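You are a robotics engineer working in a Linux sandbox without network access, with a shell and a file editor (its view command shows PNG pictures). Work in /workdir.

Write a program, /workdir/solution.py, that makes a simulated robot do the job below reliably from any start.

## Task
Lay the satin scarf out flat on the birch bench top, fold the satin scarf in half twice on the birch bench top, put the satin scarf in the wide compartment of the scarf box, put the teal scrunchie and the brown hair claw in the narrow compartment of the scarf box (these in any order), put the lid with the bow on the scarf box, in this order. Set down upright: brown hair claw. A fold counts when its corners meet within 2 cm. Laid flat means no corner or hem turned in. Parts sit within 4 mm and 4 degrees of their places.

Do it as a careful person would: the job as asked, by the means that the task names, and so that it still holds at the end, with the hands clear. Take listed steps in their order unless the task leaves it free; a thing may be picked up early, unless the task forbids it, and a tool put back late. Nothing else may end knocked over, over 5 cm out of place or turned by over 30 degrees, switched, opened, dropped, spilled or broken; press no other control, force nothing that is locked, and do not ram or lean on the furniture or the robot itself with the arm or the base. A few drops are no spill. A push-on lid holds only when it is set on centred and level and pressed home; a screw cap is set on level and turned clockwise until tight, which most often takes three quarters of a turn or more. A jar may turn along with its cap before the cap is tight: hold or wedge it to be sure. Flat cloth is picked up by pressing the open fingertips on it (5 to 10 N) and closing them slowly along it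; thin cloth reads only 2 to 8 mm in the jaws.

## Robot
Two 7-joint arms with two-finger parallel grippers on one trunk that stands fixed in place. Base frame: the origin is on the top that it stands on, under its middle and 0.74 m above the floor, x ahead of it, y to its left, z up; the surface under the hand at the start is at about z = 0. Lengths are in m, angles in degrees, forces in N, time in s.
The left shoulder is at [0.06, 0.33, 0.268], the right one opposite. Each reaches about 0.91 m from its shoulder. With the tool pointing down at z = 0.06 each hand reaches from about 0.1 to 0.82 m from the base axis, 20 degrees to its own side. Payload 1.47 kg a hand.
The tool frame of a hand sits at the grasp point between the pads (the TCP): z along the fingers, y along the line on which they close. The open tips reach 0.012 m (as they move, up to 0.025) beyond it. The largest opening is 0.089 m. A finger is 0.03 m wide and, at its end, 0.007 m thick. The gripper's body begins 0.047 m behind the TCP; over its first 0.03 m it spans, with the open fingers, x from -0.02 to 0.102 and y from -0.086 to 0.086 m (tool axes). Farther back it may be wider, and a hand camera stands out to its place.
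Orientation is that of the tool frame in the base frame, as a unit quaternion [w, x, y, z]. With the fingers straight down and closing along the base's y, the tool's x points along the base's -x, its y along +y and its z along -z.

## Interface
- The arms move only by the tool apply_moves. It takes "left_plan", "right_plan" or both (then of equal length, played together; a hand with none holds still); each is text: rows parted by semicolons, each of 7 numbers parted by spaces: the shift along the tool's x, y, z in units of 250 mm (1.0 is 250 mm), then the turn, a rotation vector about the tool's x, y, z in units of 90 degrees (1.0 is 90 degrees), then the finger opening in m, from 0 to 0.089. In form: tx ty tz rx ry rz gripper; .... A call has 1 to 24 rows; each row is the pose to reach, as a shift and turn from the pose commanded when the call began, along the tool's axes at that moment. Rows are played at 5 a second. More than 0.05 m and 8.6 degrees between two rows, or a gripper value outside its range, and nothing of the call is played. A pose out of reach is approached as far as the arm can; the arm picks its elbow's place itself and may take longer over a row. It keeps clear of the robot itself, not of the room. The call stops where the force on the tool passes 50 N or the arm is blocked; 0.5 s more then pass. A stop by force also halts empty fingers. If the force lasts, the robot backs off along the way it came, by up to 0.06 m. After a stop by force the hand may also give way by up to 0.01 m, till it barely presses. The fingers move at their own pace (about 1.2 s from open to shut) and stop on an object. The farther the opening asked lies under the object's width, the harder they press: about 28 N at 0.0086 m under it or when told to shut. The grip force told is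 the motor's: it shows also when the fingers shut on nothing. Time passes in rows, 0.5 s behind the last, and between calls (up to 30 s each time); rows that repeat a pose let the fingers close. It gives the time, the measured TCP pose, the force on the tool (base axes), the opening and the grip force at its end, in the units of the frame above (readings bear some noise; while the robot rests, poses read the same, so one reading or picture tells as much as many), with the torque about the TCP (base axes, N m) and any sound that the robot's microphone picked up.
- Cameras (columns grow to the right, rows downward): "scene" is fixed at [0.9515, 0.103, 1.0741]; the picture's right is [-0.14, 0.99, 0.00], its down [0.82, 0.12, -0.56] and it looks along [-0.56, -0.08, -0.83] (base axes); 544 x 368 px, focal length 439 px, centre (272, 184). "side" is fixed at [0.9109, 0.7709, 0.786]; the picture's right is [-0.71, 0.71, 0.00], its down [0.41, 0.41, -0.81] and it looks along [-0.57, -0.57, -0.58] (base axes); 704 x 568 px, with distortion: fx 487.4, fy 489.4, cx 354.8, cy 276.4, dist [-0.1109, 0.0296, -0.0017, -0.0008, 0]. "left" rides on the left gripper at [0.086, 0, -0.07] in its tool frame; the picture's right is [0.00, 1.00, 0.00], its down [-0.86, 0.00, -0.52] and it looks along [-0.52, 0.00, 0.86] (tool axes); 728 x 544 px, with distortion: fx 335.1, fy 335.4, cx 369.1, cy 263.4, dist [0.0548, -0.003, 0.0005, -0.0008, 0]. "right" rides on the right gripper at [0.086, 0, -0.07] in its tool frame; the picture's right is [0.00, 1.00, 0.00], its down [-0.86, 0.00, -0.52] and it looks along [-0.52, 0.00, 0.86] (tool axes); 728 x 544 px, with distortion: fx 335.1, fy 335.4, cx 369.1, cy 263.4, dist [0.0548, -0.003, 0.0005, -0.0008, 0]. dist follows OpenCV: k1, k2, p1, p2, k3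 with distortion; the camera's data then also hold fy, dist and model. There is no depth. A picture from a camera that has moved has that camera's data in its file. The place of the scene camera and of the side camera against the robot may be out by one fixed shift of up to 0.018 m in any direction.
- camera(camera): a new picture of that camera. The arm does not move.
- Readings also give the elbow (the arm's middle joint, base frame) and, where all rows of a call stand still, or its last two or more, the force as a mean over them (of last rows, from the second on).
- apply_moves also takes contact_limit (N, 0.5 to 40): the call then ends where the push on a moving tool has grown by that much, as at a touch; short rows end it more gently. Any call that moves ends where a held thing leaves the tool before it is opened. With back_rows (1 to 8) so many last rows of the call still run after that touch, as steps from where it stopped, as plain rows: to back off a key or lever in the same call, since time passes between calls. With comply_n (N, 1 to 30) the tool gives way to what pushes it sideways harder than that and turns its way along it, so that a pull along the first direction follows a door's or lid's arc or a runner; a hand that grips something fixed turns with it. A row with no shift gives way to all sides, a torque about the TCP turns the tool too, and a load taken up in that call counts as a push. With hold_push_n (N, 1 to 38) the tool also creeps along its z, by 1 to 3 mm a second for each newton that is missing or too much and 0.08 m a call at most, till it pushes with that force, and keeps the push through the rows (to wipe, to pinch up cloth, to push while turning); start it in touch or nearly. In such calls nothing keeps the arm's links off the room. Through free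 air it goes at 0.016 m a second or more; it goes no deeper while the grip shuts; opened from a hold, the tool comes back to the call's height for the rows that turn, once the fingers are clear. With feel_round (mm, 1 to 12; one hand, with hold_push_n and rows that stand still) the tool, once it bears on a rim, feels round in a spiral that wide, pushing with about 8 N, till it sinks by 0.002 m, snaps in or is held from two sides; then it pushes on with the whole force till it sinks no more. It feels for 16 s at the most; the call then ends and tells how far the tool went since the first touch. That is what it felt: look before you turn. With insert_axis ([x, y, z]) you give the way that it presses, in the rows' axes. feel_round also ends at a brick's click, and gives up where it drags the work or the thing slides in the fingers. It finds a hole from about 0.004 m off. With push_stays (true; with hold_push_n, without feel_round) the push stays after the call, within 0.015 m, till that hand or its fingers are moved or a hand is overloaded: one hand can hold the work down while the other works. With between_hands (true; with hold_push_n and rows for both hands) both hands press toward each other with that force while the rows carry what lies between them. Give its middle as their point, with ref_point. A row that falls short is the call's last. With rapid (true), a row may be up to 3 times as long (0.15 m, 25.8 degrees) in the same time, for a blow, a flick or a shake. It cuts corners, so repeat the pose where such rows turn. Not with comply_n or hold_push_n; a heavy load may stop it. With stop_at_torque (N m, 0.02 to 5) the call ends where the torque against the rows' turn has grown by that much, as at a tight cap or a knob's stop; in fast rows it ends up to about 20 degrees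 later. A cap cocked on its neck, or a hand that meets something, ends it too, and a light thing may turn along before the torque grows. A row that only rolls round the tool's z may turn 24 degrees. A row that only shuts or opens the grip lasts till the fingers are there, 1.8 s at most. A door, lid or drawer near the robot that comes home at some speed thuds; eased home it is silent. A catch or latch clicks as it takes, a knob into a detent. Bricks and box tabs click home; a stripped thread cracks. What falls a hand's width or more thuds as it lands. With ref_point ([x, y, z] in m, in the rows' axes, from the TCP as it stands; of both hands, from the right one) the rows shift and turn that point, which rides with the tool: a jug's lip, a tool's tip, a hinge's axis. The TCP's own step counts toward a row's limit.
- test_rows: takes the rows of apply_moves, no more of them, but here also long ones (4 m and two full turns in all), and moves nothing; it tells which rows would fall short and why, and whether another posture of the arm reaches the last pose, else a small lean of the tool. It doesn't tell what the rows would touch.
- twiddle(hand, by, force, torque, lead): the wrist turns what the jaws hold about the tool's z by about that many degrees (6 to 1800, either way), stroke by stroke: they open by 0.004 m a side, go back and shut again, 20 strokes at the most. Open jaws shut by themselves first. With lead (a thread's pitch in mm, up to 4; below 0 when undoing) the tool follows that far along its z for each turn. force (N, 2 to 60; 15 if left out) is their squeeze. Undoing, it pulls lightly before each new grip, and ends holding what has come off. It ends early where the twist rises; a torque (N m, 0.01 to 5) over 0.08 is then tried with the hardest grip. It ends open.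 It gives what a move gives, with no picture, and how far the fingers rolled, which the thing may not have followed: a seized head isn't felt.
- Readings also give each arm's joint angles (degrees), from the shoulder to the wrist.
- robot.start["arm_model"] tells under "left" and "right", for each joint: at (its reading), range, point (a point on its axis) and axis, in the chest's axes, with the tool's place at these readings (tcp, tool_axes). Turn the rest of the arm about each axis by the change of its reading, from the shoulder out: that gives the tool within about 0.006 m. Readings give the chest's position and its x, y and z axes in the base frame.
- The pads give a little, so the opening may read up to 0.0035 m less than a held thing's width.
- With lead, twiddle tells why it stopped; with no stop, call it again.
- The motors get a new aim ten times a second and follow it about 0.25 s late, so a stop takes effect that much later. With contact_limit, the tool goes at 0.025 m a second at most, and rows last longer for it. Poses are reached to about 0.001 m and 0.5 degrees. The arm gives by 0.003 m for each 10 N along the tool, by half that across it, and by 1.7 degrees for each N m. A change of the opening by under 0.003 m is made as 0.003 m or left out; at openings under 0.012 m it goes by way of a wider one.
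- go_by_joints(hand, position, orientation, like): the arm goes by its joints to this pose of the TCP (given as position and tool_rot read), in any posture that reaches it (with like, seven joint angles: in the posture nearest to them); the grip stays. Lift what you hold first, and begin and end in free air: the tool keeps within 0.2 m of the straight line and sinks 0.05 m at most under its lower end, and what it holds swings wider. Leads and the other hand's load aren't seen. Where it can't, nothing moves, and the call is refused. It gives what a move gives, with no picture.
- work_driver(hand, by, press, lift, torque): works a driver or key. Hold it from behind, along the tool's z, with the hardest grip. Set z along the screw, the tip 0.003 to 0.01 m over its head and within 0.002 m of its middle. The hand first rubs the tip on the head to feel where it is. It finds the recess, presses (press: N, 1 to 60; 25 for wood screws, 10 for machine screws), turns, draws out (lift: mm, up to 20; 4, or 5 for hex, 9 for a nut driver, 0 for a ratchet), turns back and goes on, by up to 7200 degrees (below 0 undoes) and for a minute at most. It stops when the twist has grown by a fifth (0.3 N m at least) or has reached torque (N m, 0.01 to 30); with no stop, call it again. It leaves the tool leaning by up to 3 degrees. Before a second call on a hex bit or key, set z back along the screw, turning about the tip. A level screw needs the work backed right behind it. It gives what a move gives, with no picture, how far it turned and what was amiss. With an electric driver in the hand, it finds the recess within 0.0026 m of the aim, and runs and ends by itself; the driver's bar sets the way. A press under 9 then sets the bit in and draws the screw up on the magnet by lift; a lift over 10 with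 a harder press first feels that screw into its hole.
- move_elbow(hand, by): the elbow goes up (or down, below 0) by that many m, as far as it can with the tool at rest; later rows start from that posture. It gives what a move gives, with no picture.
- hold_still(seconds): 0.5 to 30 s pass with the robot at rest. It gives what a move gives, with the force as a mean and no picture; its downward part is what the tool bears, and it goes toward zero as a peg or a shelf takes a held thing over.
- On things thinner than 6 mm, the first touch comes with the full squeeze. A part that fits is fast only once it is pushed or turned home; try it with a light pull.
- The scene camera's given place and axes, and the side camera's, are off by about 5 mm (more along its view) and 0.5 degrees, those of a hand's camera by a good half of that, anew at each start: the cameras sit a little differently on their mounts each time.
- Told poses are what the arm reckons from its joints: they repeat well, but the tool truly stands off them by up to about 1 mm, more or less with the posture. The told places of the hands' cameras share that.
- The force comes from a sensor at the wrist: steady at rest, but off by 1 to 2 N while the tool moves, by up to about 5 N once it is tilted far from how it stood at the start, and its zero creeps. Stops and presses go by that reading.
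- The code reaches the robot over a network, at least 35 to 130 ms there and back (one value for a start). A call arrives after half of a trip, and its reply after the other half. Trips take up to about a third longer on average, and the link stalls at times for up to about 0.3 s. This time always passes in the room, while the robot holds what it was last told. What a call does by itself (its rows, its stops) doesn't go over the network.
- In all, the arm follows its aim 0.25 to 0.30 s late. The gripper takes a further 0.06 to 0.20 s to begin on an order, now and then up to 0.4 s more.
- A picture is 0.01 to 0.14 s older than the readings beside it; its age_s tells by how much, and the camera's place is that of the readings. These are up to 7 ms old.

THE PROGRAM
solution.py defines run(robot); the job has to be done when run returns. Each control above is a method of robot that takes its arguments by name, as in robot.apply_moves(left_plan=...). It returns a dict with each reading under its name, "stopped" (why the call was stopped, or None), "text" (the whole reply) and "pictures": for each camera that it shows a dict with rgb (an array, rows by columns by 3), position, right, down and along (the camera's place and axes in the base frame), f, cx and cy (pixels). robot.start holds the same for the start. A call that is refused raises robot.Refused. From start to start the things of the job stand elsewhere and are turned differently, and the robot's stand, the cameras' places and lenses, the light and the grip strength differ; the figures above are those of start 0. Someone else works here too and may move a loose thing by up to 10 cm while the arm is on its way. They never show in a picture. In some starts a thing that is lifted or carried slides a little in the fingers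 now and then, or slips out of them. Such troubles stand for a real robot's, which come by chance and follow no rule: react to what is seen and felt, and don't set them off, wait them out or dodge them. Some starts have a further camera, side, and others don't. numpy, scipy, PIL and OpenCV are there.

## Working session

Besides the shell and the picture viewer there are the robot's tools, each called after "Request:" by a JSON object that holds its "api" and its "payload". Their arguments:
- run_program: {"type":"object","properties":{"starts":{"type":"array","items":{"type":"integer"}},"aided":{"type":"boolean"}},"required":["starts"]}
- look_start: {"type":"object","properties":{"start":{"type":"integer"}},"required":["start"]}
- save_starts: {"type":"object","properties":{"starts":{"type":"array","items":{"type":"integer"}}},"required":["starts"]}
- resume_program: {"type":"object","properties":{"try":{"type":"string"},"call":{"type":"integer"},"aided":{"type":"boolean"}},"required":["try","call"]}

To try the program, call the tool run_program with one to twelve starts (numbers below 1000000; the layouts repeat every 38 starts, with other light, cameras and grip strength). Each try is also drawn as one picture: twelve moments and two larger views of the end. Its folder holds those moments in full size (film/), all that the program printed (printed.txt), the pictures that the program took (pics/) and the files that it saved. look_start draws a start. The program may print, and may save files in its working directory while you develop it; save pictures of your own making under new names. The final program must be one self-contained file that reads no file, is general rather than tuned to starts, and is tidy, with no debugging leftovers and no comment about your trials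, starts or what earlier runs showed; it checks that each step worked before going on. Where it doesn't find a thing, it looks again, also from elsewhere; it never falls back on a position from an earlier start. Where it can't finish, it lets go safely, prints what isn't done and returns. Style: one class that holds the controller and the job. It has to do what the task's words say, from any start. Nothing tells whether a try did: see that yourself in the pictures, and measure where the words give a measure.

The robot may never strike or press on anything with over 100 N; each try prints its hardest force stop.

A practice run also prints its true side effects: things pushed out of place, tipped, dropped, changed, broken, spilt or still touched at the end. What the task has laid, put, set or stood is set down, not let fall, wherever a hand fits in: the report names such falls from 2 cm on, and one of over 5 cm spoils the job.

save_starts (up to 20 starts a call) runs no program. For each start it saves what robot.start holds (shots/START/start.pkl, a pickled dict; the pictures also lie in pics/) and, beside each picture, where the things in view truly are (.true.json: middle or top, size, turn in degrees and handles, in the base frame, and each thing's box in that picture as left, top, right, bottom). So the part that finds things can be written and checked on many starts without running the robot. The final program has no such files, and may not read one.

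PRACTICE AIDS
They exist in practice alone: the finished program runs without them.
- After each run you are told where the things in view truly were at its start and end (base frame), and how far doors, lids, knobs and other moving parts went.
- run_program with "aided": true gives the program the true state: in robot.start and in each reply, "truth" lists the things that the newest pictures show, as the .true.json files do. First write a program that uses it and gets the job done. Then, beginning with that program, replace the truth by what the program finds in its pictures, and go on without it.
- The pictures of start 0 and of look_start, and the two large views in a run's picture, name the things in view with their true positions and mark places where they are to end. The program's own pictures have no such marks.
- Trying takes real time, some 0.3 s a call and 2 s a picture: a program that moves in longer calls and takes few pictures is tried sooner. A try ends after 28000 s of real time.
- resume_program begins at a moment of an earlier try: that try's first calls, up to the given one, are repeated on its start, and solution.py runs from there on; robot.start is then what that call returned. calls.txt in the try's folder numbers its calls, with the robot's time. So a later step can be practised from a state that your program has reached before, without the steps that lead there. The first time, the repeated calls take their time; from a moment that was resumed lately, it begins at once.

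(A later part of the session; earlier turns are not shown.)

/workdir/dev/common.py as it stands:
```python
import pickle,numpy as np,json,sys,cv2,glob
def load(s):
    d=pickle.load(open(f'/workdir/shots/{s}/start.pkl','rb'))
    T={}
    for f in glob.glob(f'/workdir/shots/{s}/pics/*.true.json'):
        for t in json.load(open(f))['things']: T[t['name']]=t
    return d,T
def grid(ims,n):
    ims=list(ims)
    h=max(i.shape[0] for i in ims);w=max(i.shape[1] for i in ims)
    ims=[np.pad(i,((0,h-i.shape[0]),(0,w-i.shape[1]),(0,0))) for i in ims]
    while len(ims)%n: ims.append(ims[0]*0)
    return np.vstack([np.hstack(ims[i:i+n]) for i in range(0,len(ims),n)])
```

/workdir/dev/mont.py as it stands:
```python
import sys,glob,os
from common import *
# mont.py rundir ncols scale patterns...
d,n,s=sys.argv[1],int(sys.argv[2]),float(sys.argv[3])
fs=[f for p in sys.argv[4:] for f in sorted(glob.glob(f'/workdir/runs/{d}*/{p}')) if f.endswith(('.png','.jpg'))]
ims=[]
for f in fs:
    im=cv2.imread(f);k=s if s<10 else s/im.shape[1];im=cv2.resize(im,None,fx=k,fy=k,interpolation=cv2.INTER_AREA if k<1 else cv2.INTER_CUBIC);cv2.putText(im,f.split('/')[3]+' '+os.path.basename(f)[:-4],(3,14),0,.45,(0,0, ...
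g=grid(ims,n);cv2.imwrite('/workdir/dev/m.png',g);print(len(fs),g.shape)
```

View /workdir/dev/m.png

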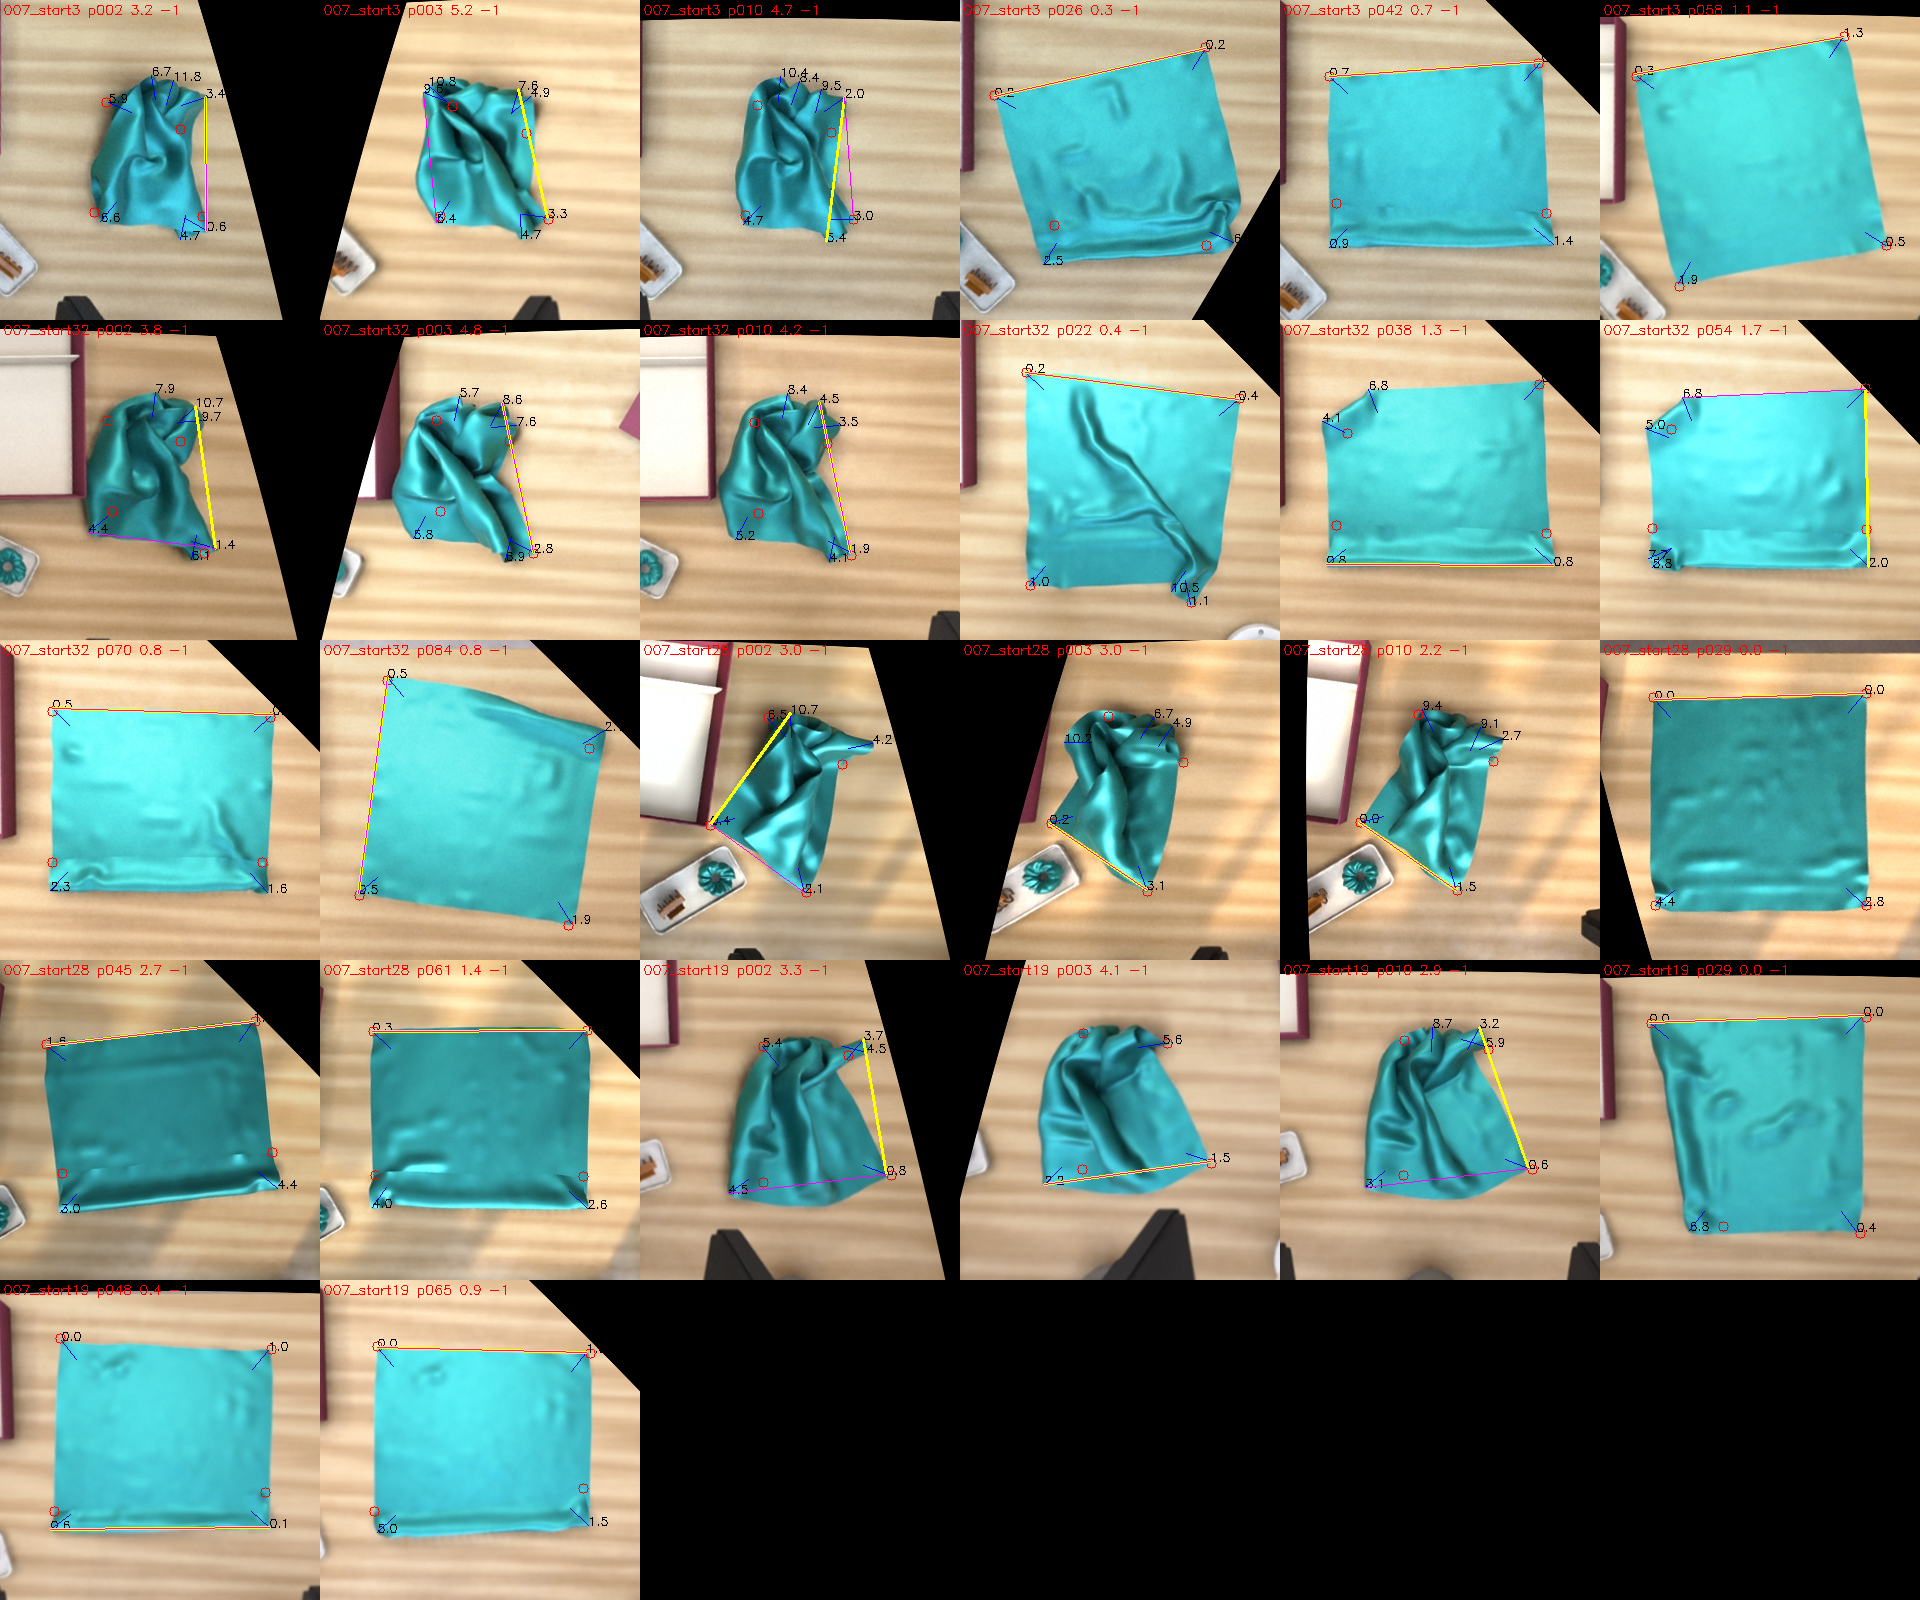

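```bash
cd /workdir && grep -A40 FLAT runs/007_start9/log.txt | grep -E 'pic|hold_push' | cut -c1-170; ls runs/007_start9/*.png | tail -12 | xargs -n1 basename | tr '\n' ' '; python3 dev/mont.py 007_start9 4 480 'p04[6-9]*.png' 'p05*.png' 'p06*.png'; grep -h -A1 hold_push runs/007*/log.txt | grep 'rows 2' | grep -oE 'gap [0-9.]+/[0-9.]+' | awk -F'[ /]' '{k=sprintf("%.4f %s",$2,($3<9?"weak":"strong")); c[k]++} END{for(k in c)print k,c[k]}' | sort | tr '\n' ';'; grep -n -B3 -A12 'def pinch' dev/base1.py dev/e3.py | head -50
```

```text
    #45 apply rows 7 {'hold_push_n': 7} t=84 dt=2.0 w=7 |l [0.26, 0.046, 0.026] F[0.3, 0.3, 5.8] gap 0.002/25.8 J[54, 2, 0, 154, 0, 22, 49] |r [0.581, 0.02, 0.026] F[-0.2
  pic 47 right [[0.599, 0.029, 0.0], [0.248, 0.058, 0.001], [0.224, -0.253, 0.0], [0.569, -0.29, 0.0]] 0.92 0.024
  pic 48 left [[0.599, 0.029, 0.0], [0.248, 0.058, 0.001], [0.224, -0.253, 0.0], [0.569, -0.29, 0.0]] 0.92 0.024
  pic 50 scene [[0.583, -0.104, 0.111], [0.238, -0.071, 0.109], [0.226, -0.249, 0.0], [0.569, -0.286, 0.0]] 0.56 0.131
  pic 52 right [[0.568, -0.236, 0.005], [0.228, -0.198, 0.015], [0.224, -0.245, 0.0], [0.568, -0.279, 0.0]] 0.46 0.023
  pic 53 left [[0.569, -0.236, 0.005], [0.228, -0.198, 0.015], [0.224, -0.245, 0.0], [0.568, -0.279, 0.0]] 0.46 0.023
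  pic 57 left [[0.571, -0.239, 0.013], [0.22, -0.212, 0.006], [0.22, -0.273, 0.0], [0.571, -0.286, 0.001]] 0.46 0.016
    #60 apply rows 7 {'hold_push_n': 7} t=105 dt=2.0 w=9 |r [0.271, -0.191, 0.026] F[-0.1, -0.2, 4.4] gap 0.0028/3.5 J[15, -14, 22, 172, 16, 21, -66]
  pic 62 right [[0.574, -0.244, 0.017], [0.232, -0.205, 0.021], [0.226, -0.266, 0.0], [0.575, -0.285, 0.0]] 0.44 0.053
  pic 64 scene [[0.574, -0.249, 0.016], [0.388, -0.214, 0.138], [0.347, -0.199, 0.026], [0.57, -0.29, 0.001]] 0.3 0.138
  pic 66 right [[0.574, -0.25, 0.017], [0.557, -0.218, 0.02], [0.428, -0.226, 0.014], [0.569, -0.29, 0.001]] 0.24 0.044
p038_scene.png p042_left.png p047_right.png p048_left.png p050_scene.png p052_right.png p053_left.png p057_left.png p062_right.png p064_scene.png p066_right.png p069_left.png 10 (1077, 1920, 3)
0.0000 strong 6;0.0000 weak 14;0.0003 strong 1;0.0003 weak 1;0.0004 weak 1;0.0007 strong 1;0.0008 strong 1;0.0008 weak 1;0.0011 weak 1;0.0012 weak 1;0.0013 weak 1;0.0014 weak 1;0.0015 strong 3;0.0016 strong 13;0.0016 weak 5;0.0017 strong 2;0.0017 weak 2;0.0019 strong 10;0.0019 weak 14;0.0020 strong 17;0.0020 weak 13;0.0021 strong 1;0.0021 weak 2;0.0023 strong 2;0.0023 weak 1;0.0024 weak 2;0.0025 strong 1;0.0025 weak 4;0.0026 strong 2;0.0026 weak 1;0.0027 weak 1;0.0028 weak 1;0.0029 weak 1;0.0030 weak 1;0.0032 weak 1;0.0078 strong 1;0.0095 strong 1;dev/base1.py-174-        c=max(cv2.findContours(m,cv2.RETR_EXTERNAL,cv2.CHAIN_APPROX_NONE)[0],key=cv2.contourArea)[:,0]
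dev/base1.py-175-        return self.ground(pic,c,.001)
dev/base1.py-176-
dev/base1.py:177:    def pinch(self,P,g=.04,push=7,n=6):
dev/base1.py-178-        self.move(self.up(P,.07),grips={h:g for h in P},rapid=True)
dev/base1.py-179-        self.move({h:p+[0,0,.002+.012*np.sin(np.radians(np.linalg.norm(p[4:]))),0,0,0] for h,p in P.items()},step=.025)
dev/base1.py-180-        self.play({h:[self.aim[h]]*(n+3) for h in P},{h:np.r_[g,g,np.linspace(g,0,n+1)[1:],0] for h in P},hold_push_n=push)
dev/base1.py-181-        self.show('pinched',list(P))
dev/base1.py-182-
dev/base1.py-183-def path(L): return {h:[p[h] for p in L] for h in L[0]}
dev/base1.py-184-def wrap(a,m=360): return (a+m/2)%m-m/2
dev/base1.py-185-def run(robot):
dev/base1.py-186-    try: main(Job(robot),int(re.findall(r'start(\d+)',os.getcwd())[0]))
dev/base1.py-187-    except Exception:
dev/base1.py-188-        import traceback;print(traceback.format_exc());builtins.print('crash',os.getcwd())
```

View /workdir/dev/m.png

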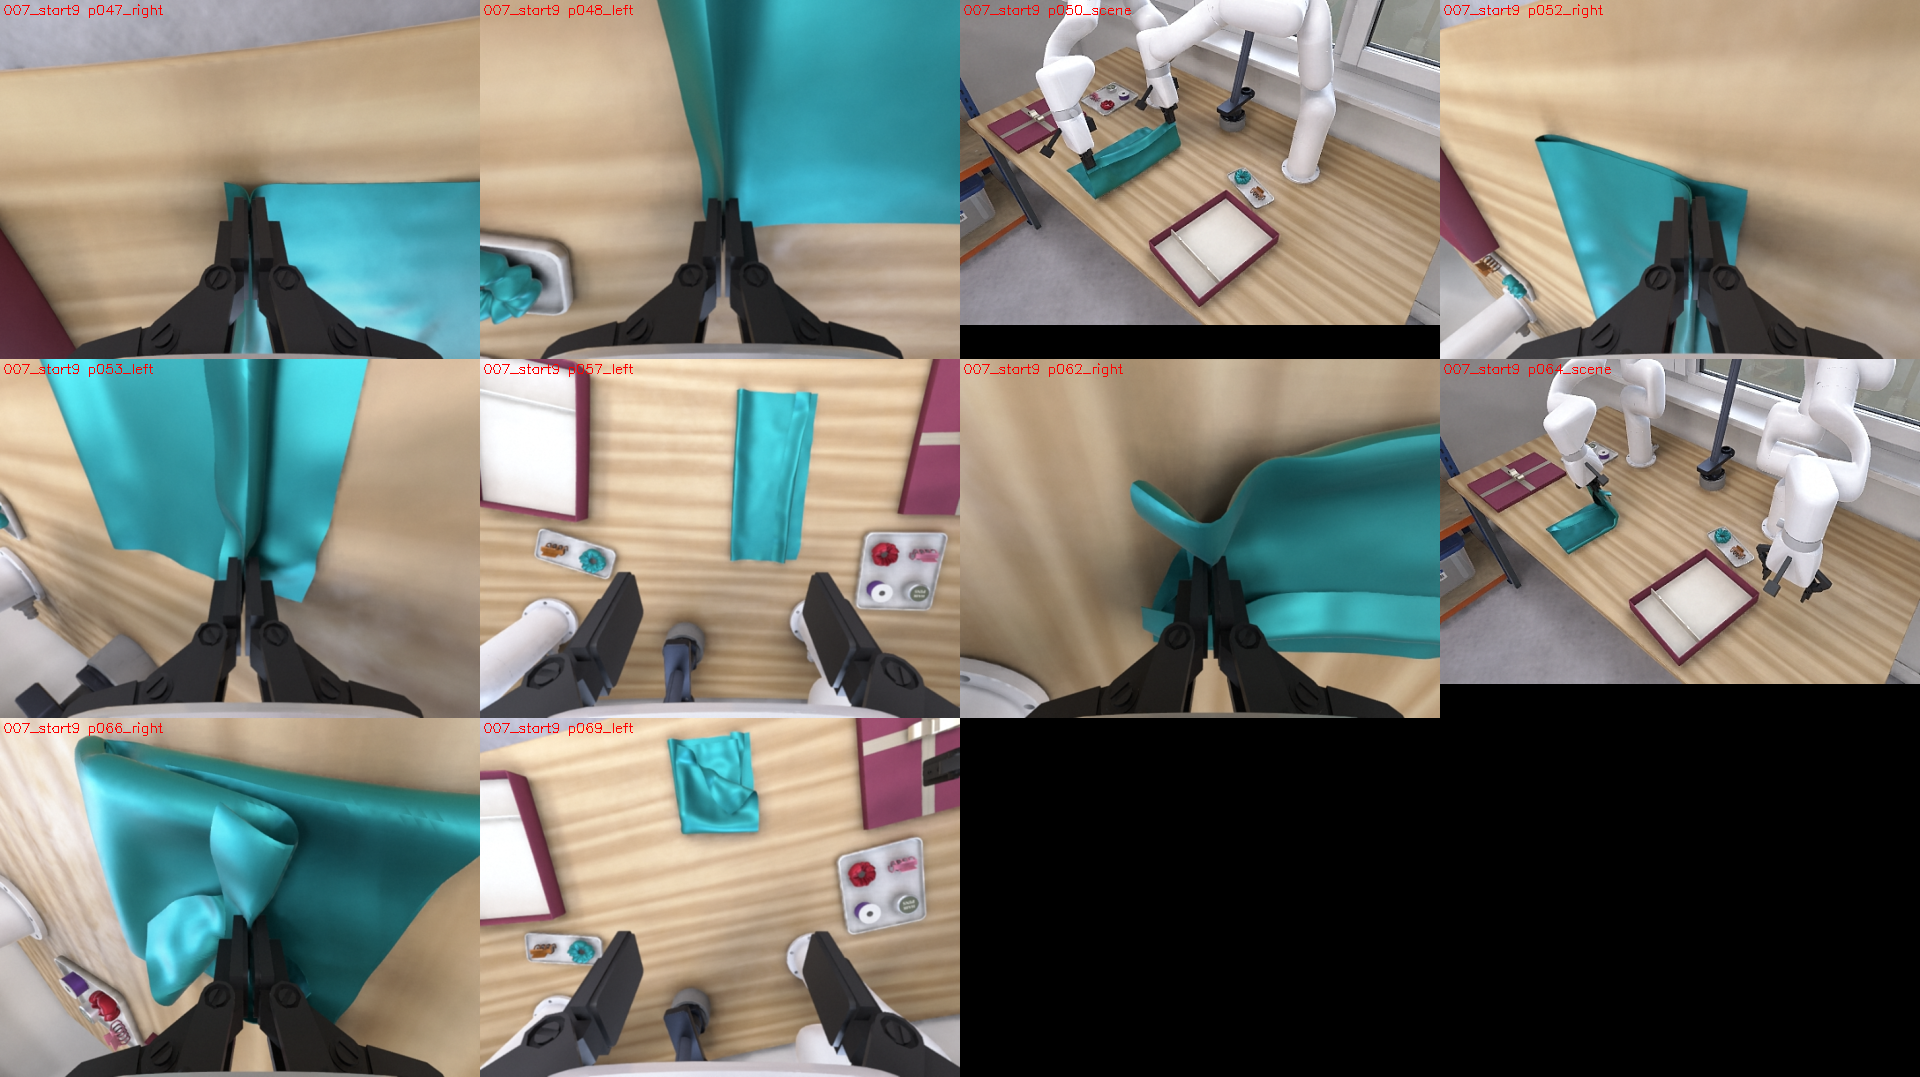

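```bash
cd /workdir && grep -h pinched runs/005*/log.txt runs/004*/printed.txt | cut -c1-230 | head -14; grep -m2 hold_push runs/007_start9/calls.txt | cut -c1-900; grep -m1 -A1 hold_push runs/005_start19/calls.txt | cut -c1-200
```

```text
pinched t=24.4 w=121 | l [0.201, 0.046, 0.0, -8.833, 0.018, 0.229] F[-0.3, -0.6, 5.2] gap 0.002 15.1 | r [0.227, -0.124, 0.0, 69.89, -0.319, 0.057] F[-0.4, 0.4, 6.8] gap 0.0012 11.4
pinched t=19.7 w=82 | l [0.198, 0.024, -0.0, 83.105, 0.257, 0.228] F[-0.7, 0.7, 10.3] gap 0.0021 27.8 | r [0.206, -0.131, -0.0, 22.26, -0.203, -0.157] F[-0.2, -0.7, 10.1] gap 0.0021 28.4
pinched t=16.6 w=79 | l [0.202, 0.045, -0.0, -9.175, -0.21, 0.247] F[-0.1, 0.8, 6.8] gap 0.0 16.5 | r [0.223, -0.133, -0.0, 71.035, -0.213, -0.293] F[0.2, 0.2, 4.2] gap 0.0 15.7
pinched t=23.9 w=107 | l [0.199, 0.025, -0.0, 84.085, -0.068, 0.247] F[-0.6, 0.2, 7.1] gap 0.0022 23.5 | r [0.205, -0.131, -0.0, 21.563, -0.07, -0.247] F[0.1, 0.9, 5.3] gap 0.0022 23.0
pinched t=24.2 w=113 | l [0.198, 0.035, -0.0, 82.458, -0.14, 0.334] F[0.5, -1.0, 5.2] gap 0.0021 22.6 | r [0.213, -0.135, -0.0, 22.485, -0.202, -0.157] F[0.3, -0.1, 5.4] gap 0.0008 23.3
pinched t=17.5 w=69 | l [0.198, 0.035, -0.0, 83.029, 0.172, 0.152] F[-0.4, 0.6, 7.8] gap 0.002 24.2 | r [0.212, -0.135, -0.0, 22.845, -0.247, 0.067] F[0.2, 0.3, 5.3] gap 0.0 19.6
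pinched t=9.9 w=35 | l [0.203, 0.056, 0.0, 81.24, -0.336, -0.137] F[-0.4, 0.4, 7.3] gap 0.0024 27.8 | r [0.229, -0.144, -0.0, 118.151, -0.236, -0.393] F[0.8, 0.0, 6.4] gap 0.0015 26.0
pinched t=20.7 w=100 | l [0.204, 0.056, -0.0, 80.594, -0.087, -0.074] F[-0.1, 0.1, 6.7] gap 0.0023 23.1 | r [0.228, -0.142, 0.0, 118.407, -0.117, -0.197] F[0.6, 0.4, 6.4] gap 0.002 19.1
pinched t=16.5 w=73 | l [0.201, 0.046, 0.0, -98.437, -0.323, 0.024] F[0.6, -0.8, 6.3] gap 0.002 23.6 | r [0.222, -0.136, 0.0, 159.964, -0.04, -0.226] F[1.0, 0.5, 5.2] gap 0.002 25.1
pinched t=19.9 w=99 | l [0.201, 0.046, -0.0, -98.599, 0.012, 0.162] F[-0.5, 0.5, 6.8] gap 0.002 6.7 | r [0.221, -0.135, -0.0, 161.697, -0.263, -0.19] F[-0.1, -0.5, 7.1] gap 0.002 19.5
pinched t=15.1 w=67 | l [0.202, 0.045, 0.001, -10.098, 0.248, 0.208] F[-0.4, 0.7, 8.2] gap 0.0016 28.3 | r [0.223, -0.133, -0.001, 70.463, -0.226, 0.121] F[0.7, -0.6, 4.4] gap 0.0 20.1
pinched t=20.3 w=100 | l [0.202, 0.046, 0.0, -9.518, -0.333, 0.143] F[0.2, 0.2, 6.2] gap 0.0015 19.2 | r [0.224, -0.133, -0.0, 69.224, 0.065, -0.094] F[0.2, -0.6, 5.2] gap 0.0 15.4
pinched t=12.4 w=28 | l [0.219, 0.038, 0.004, -90.163, -0.303, 15.115] F[-0.5, 0.3, 7.5] gap 0.0019 20.6 | r [0.222, -0.146, 0.003, 90.082, -0.071, -14.863] F[-0.4, -0.5, 5.6] gap 0.0 17.2
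pinched t=39.0 w=172 | l [0.198, 0.086, 0.004, -86.236, -1.483, 15.408] F[-0.2, 0.3, 1.0] gap 0.0129 0.2 | r [0.295, 0.108, 0.005, 94.17, 1.765, -14.98] F[-0.1, -0.4, 0.8] gap 0.0141 0.1
```

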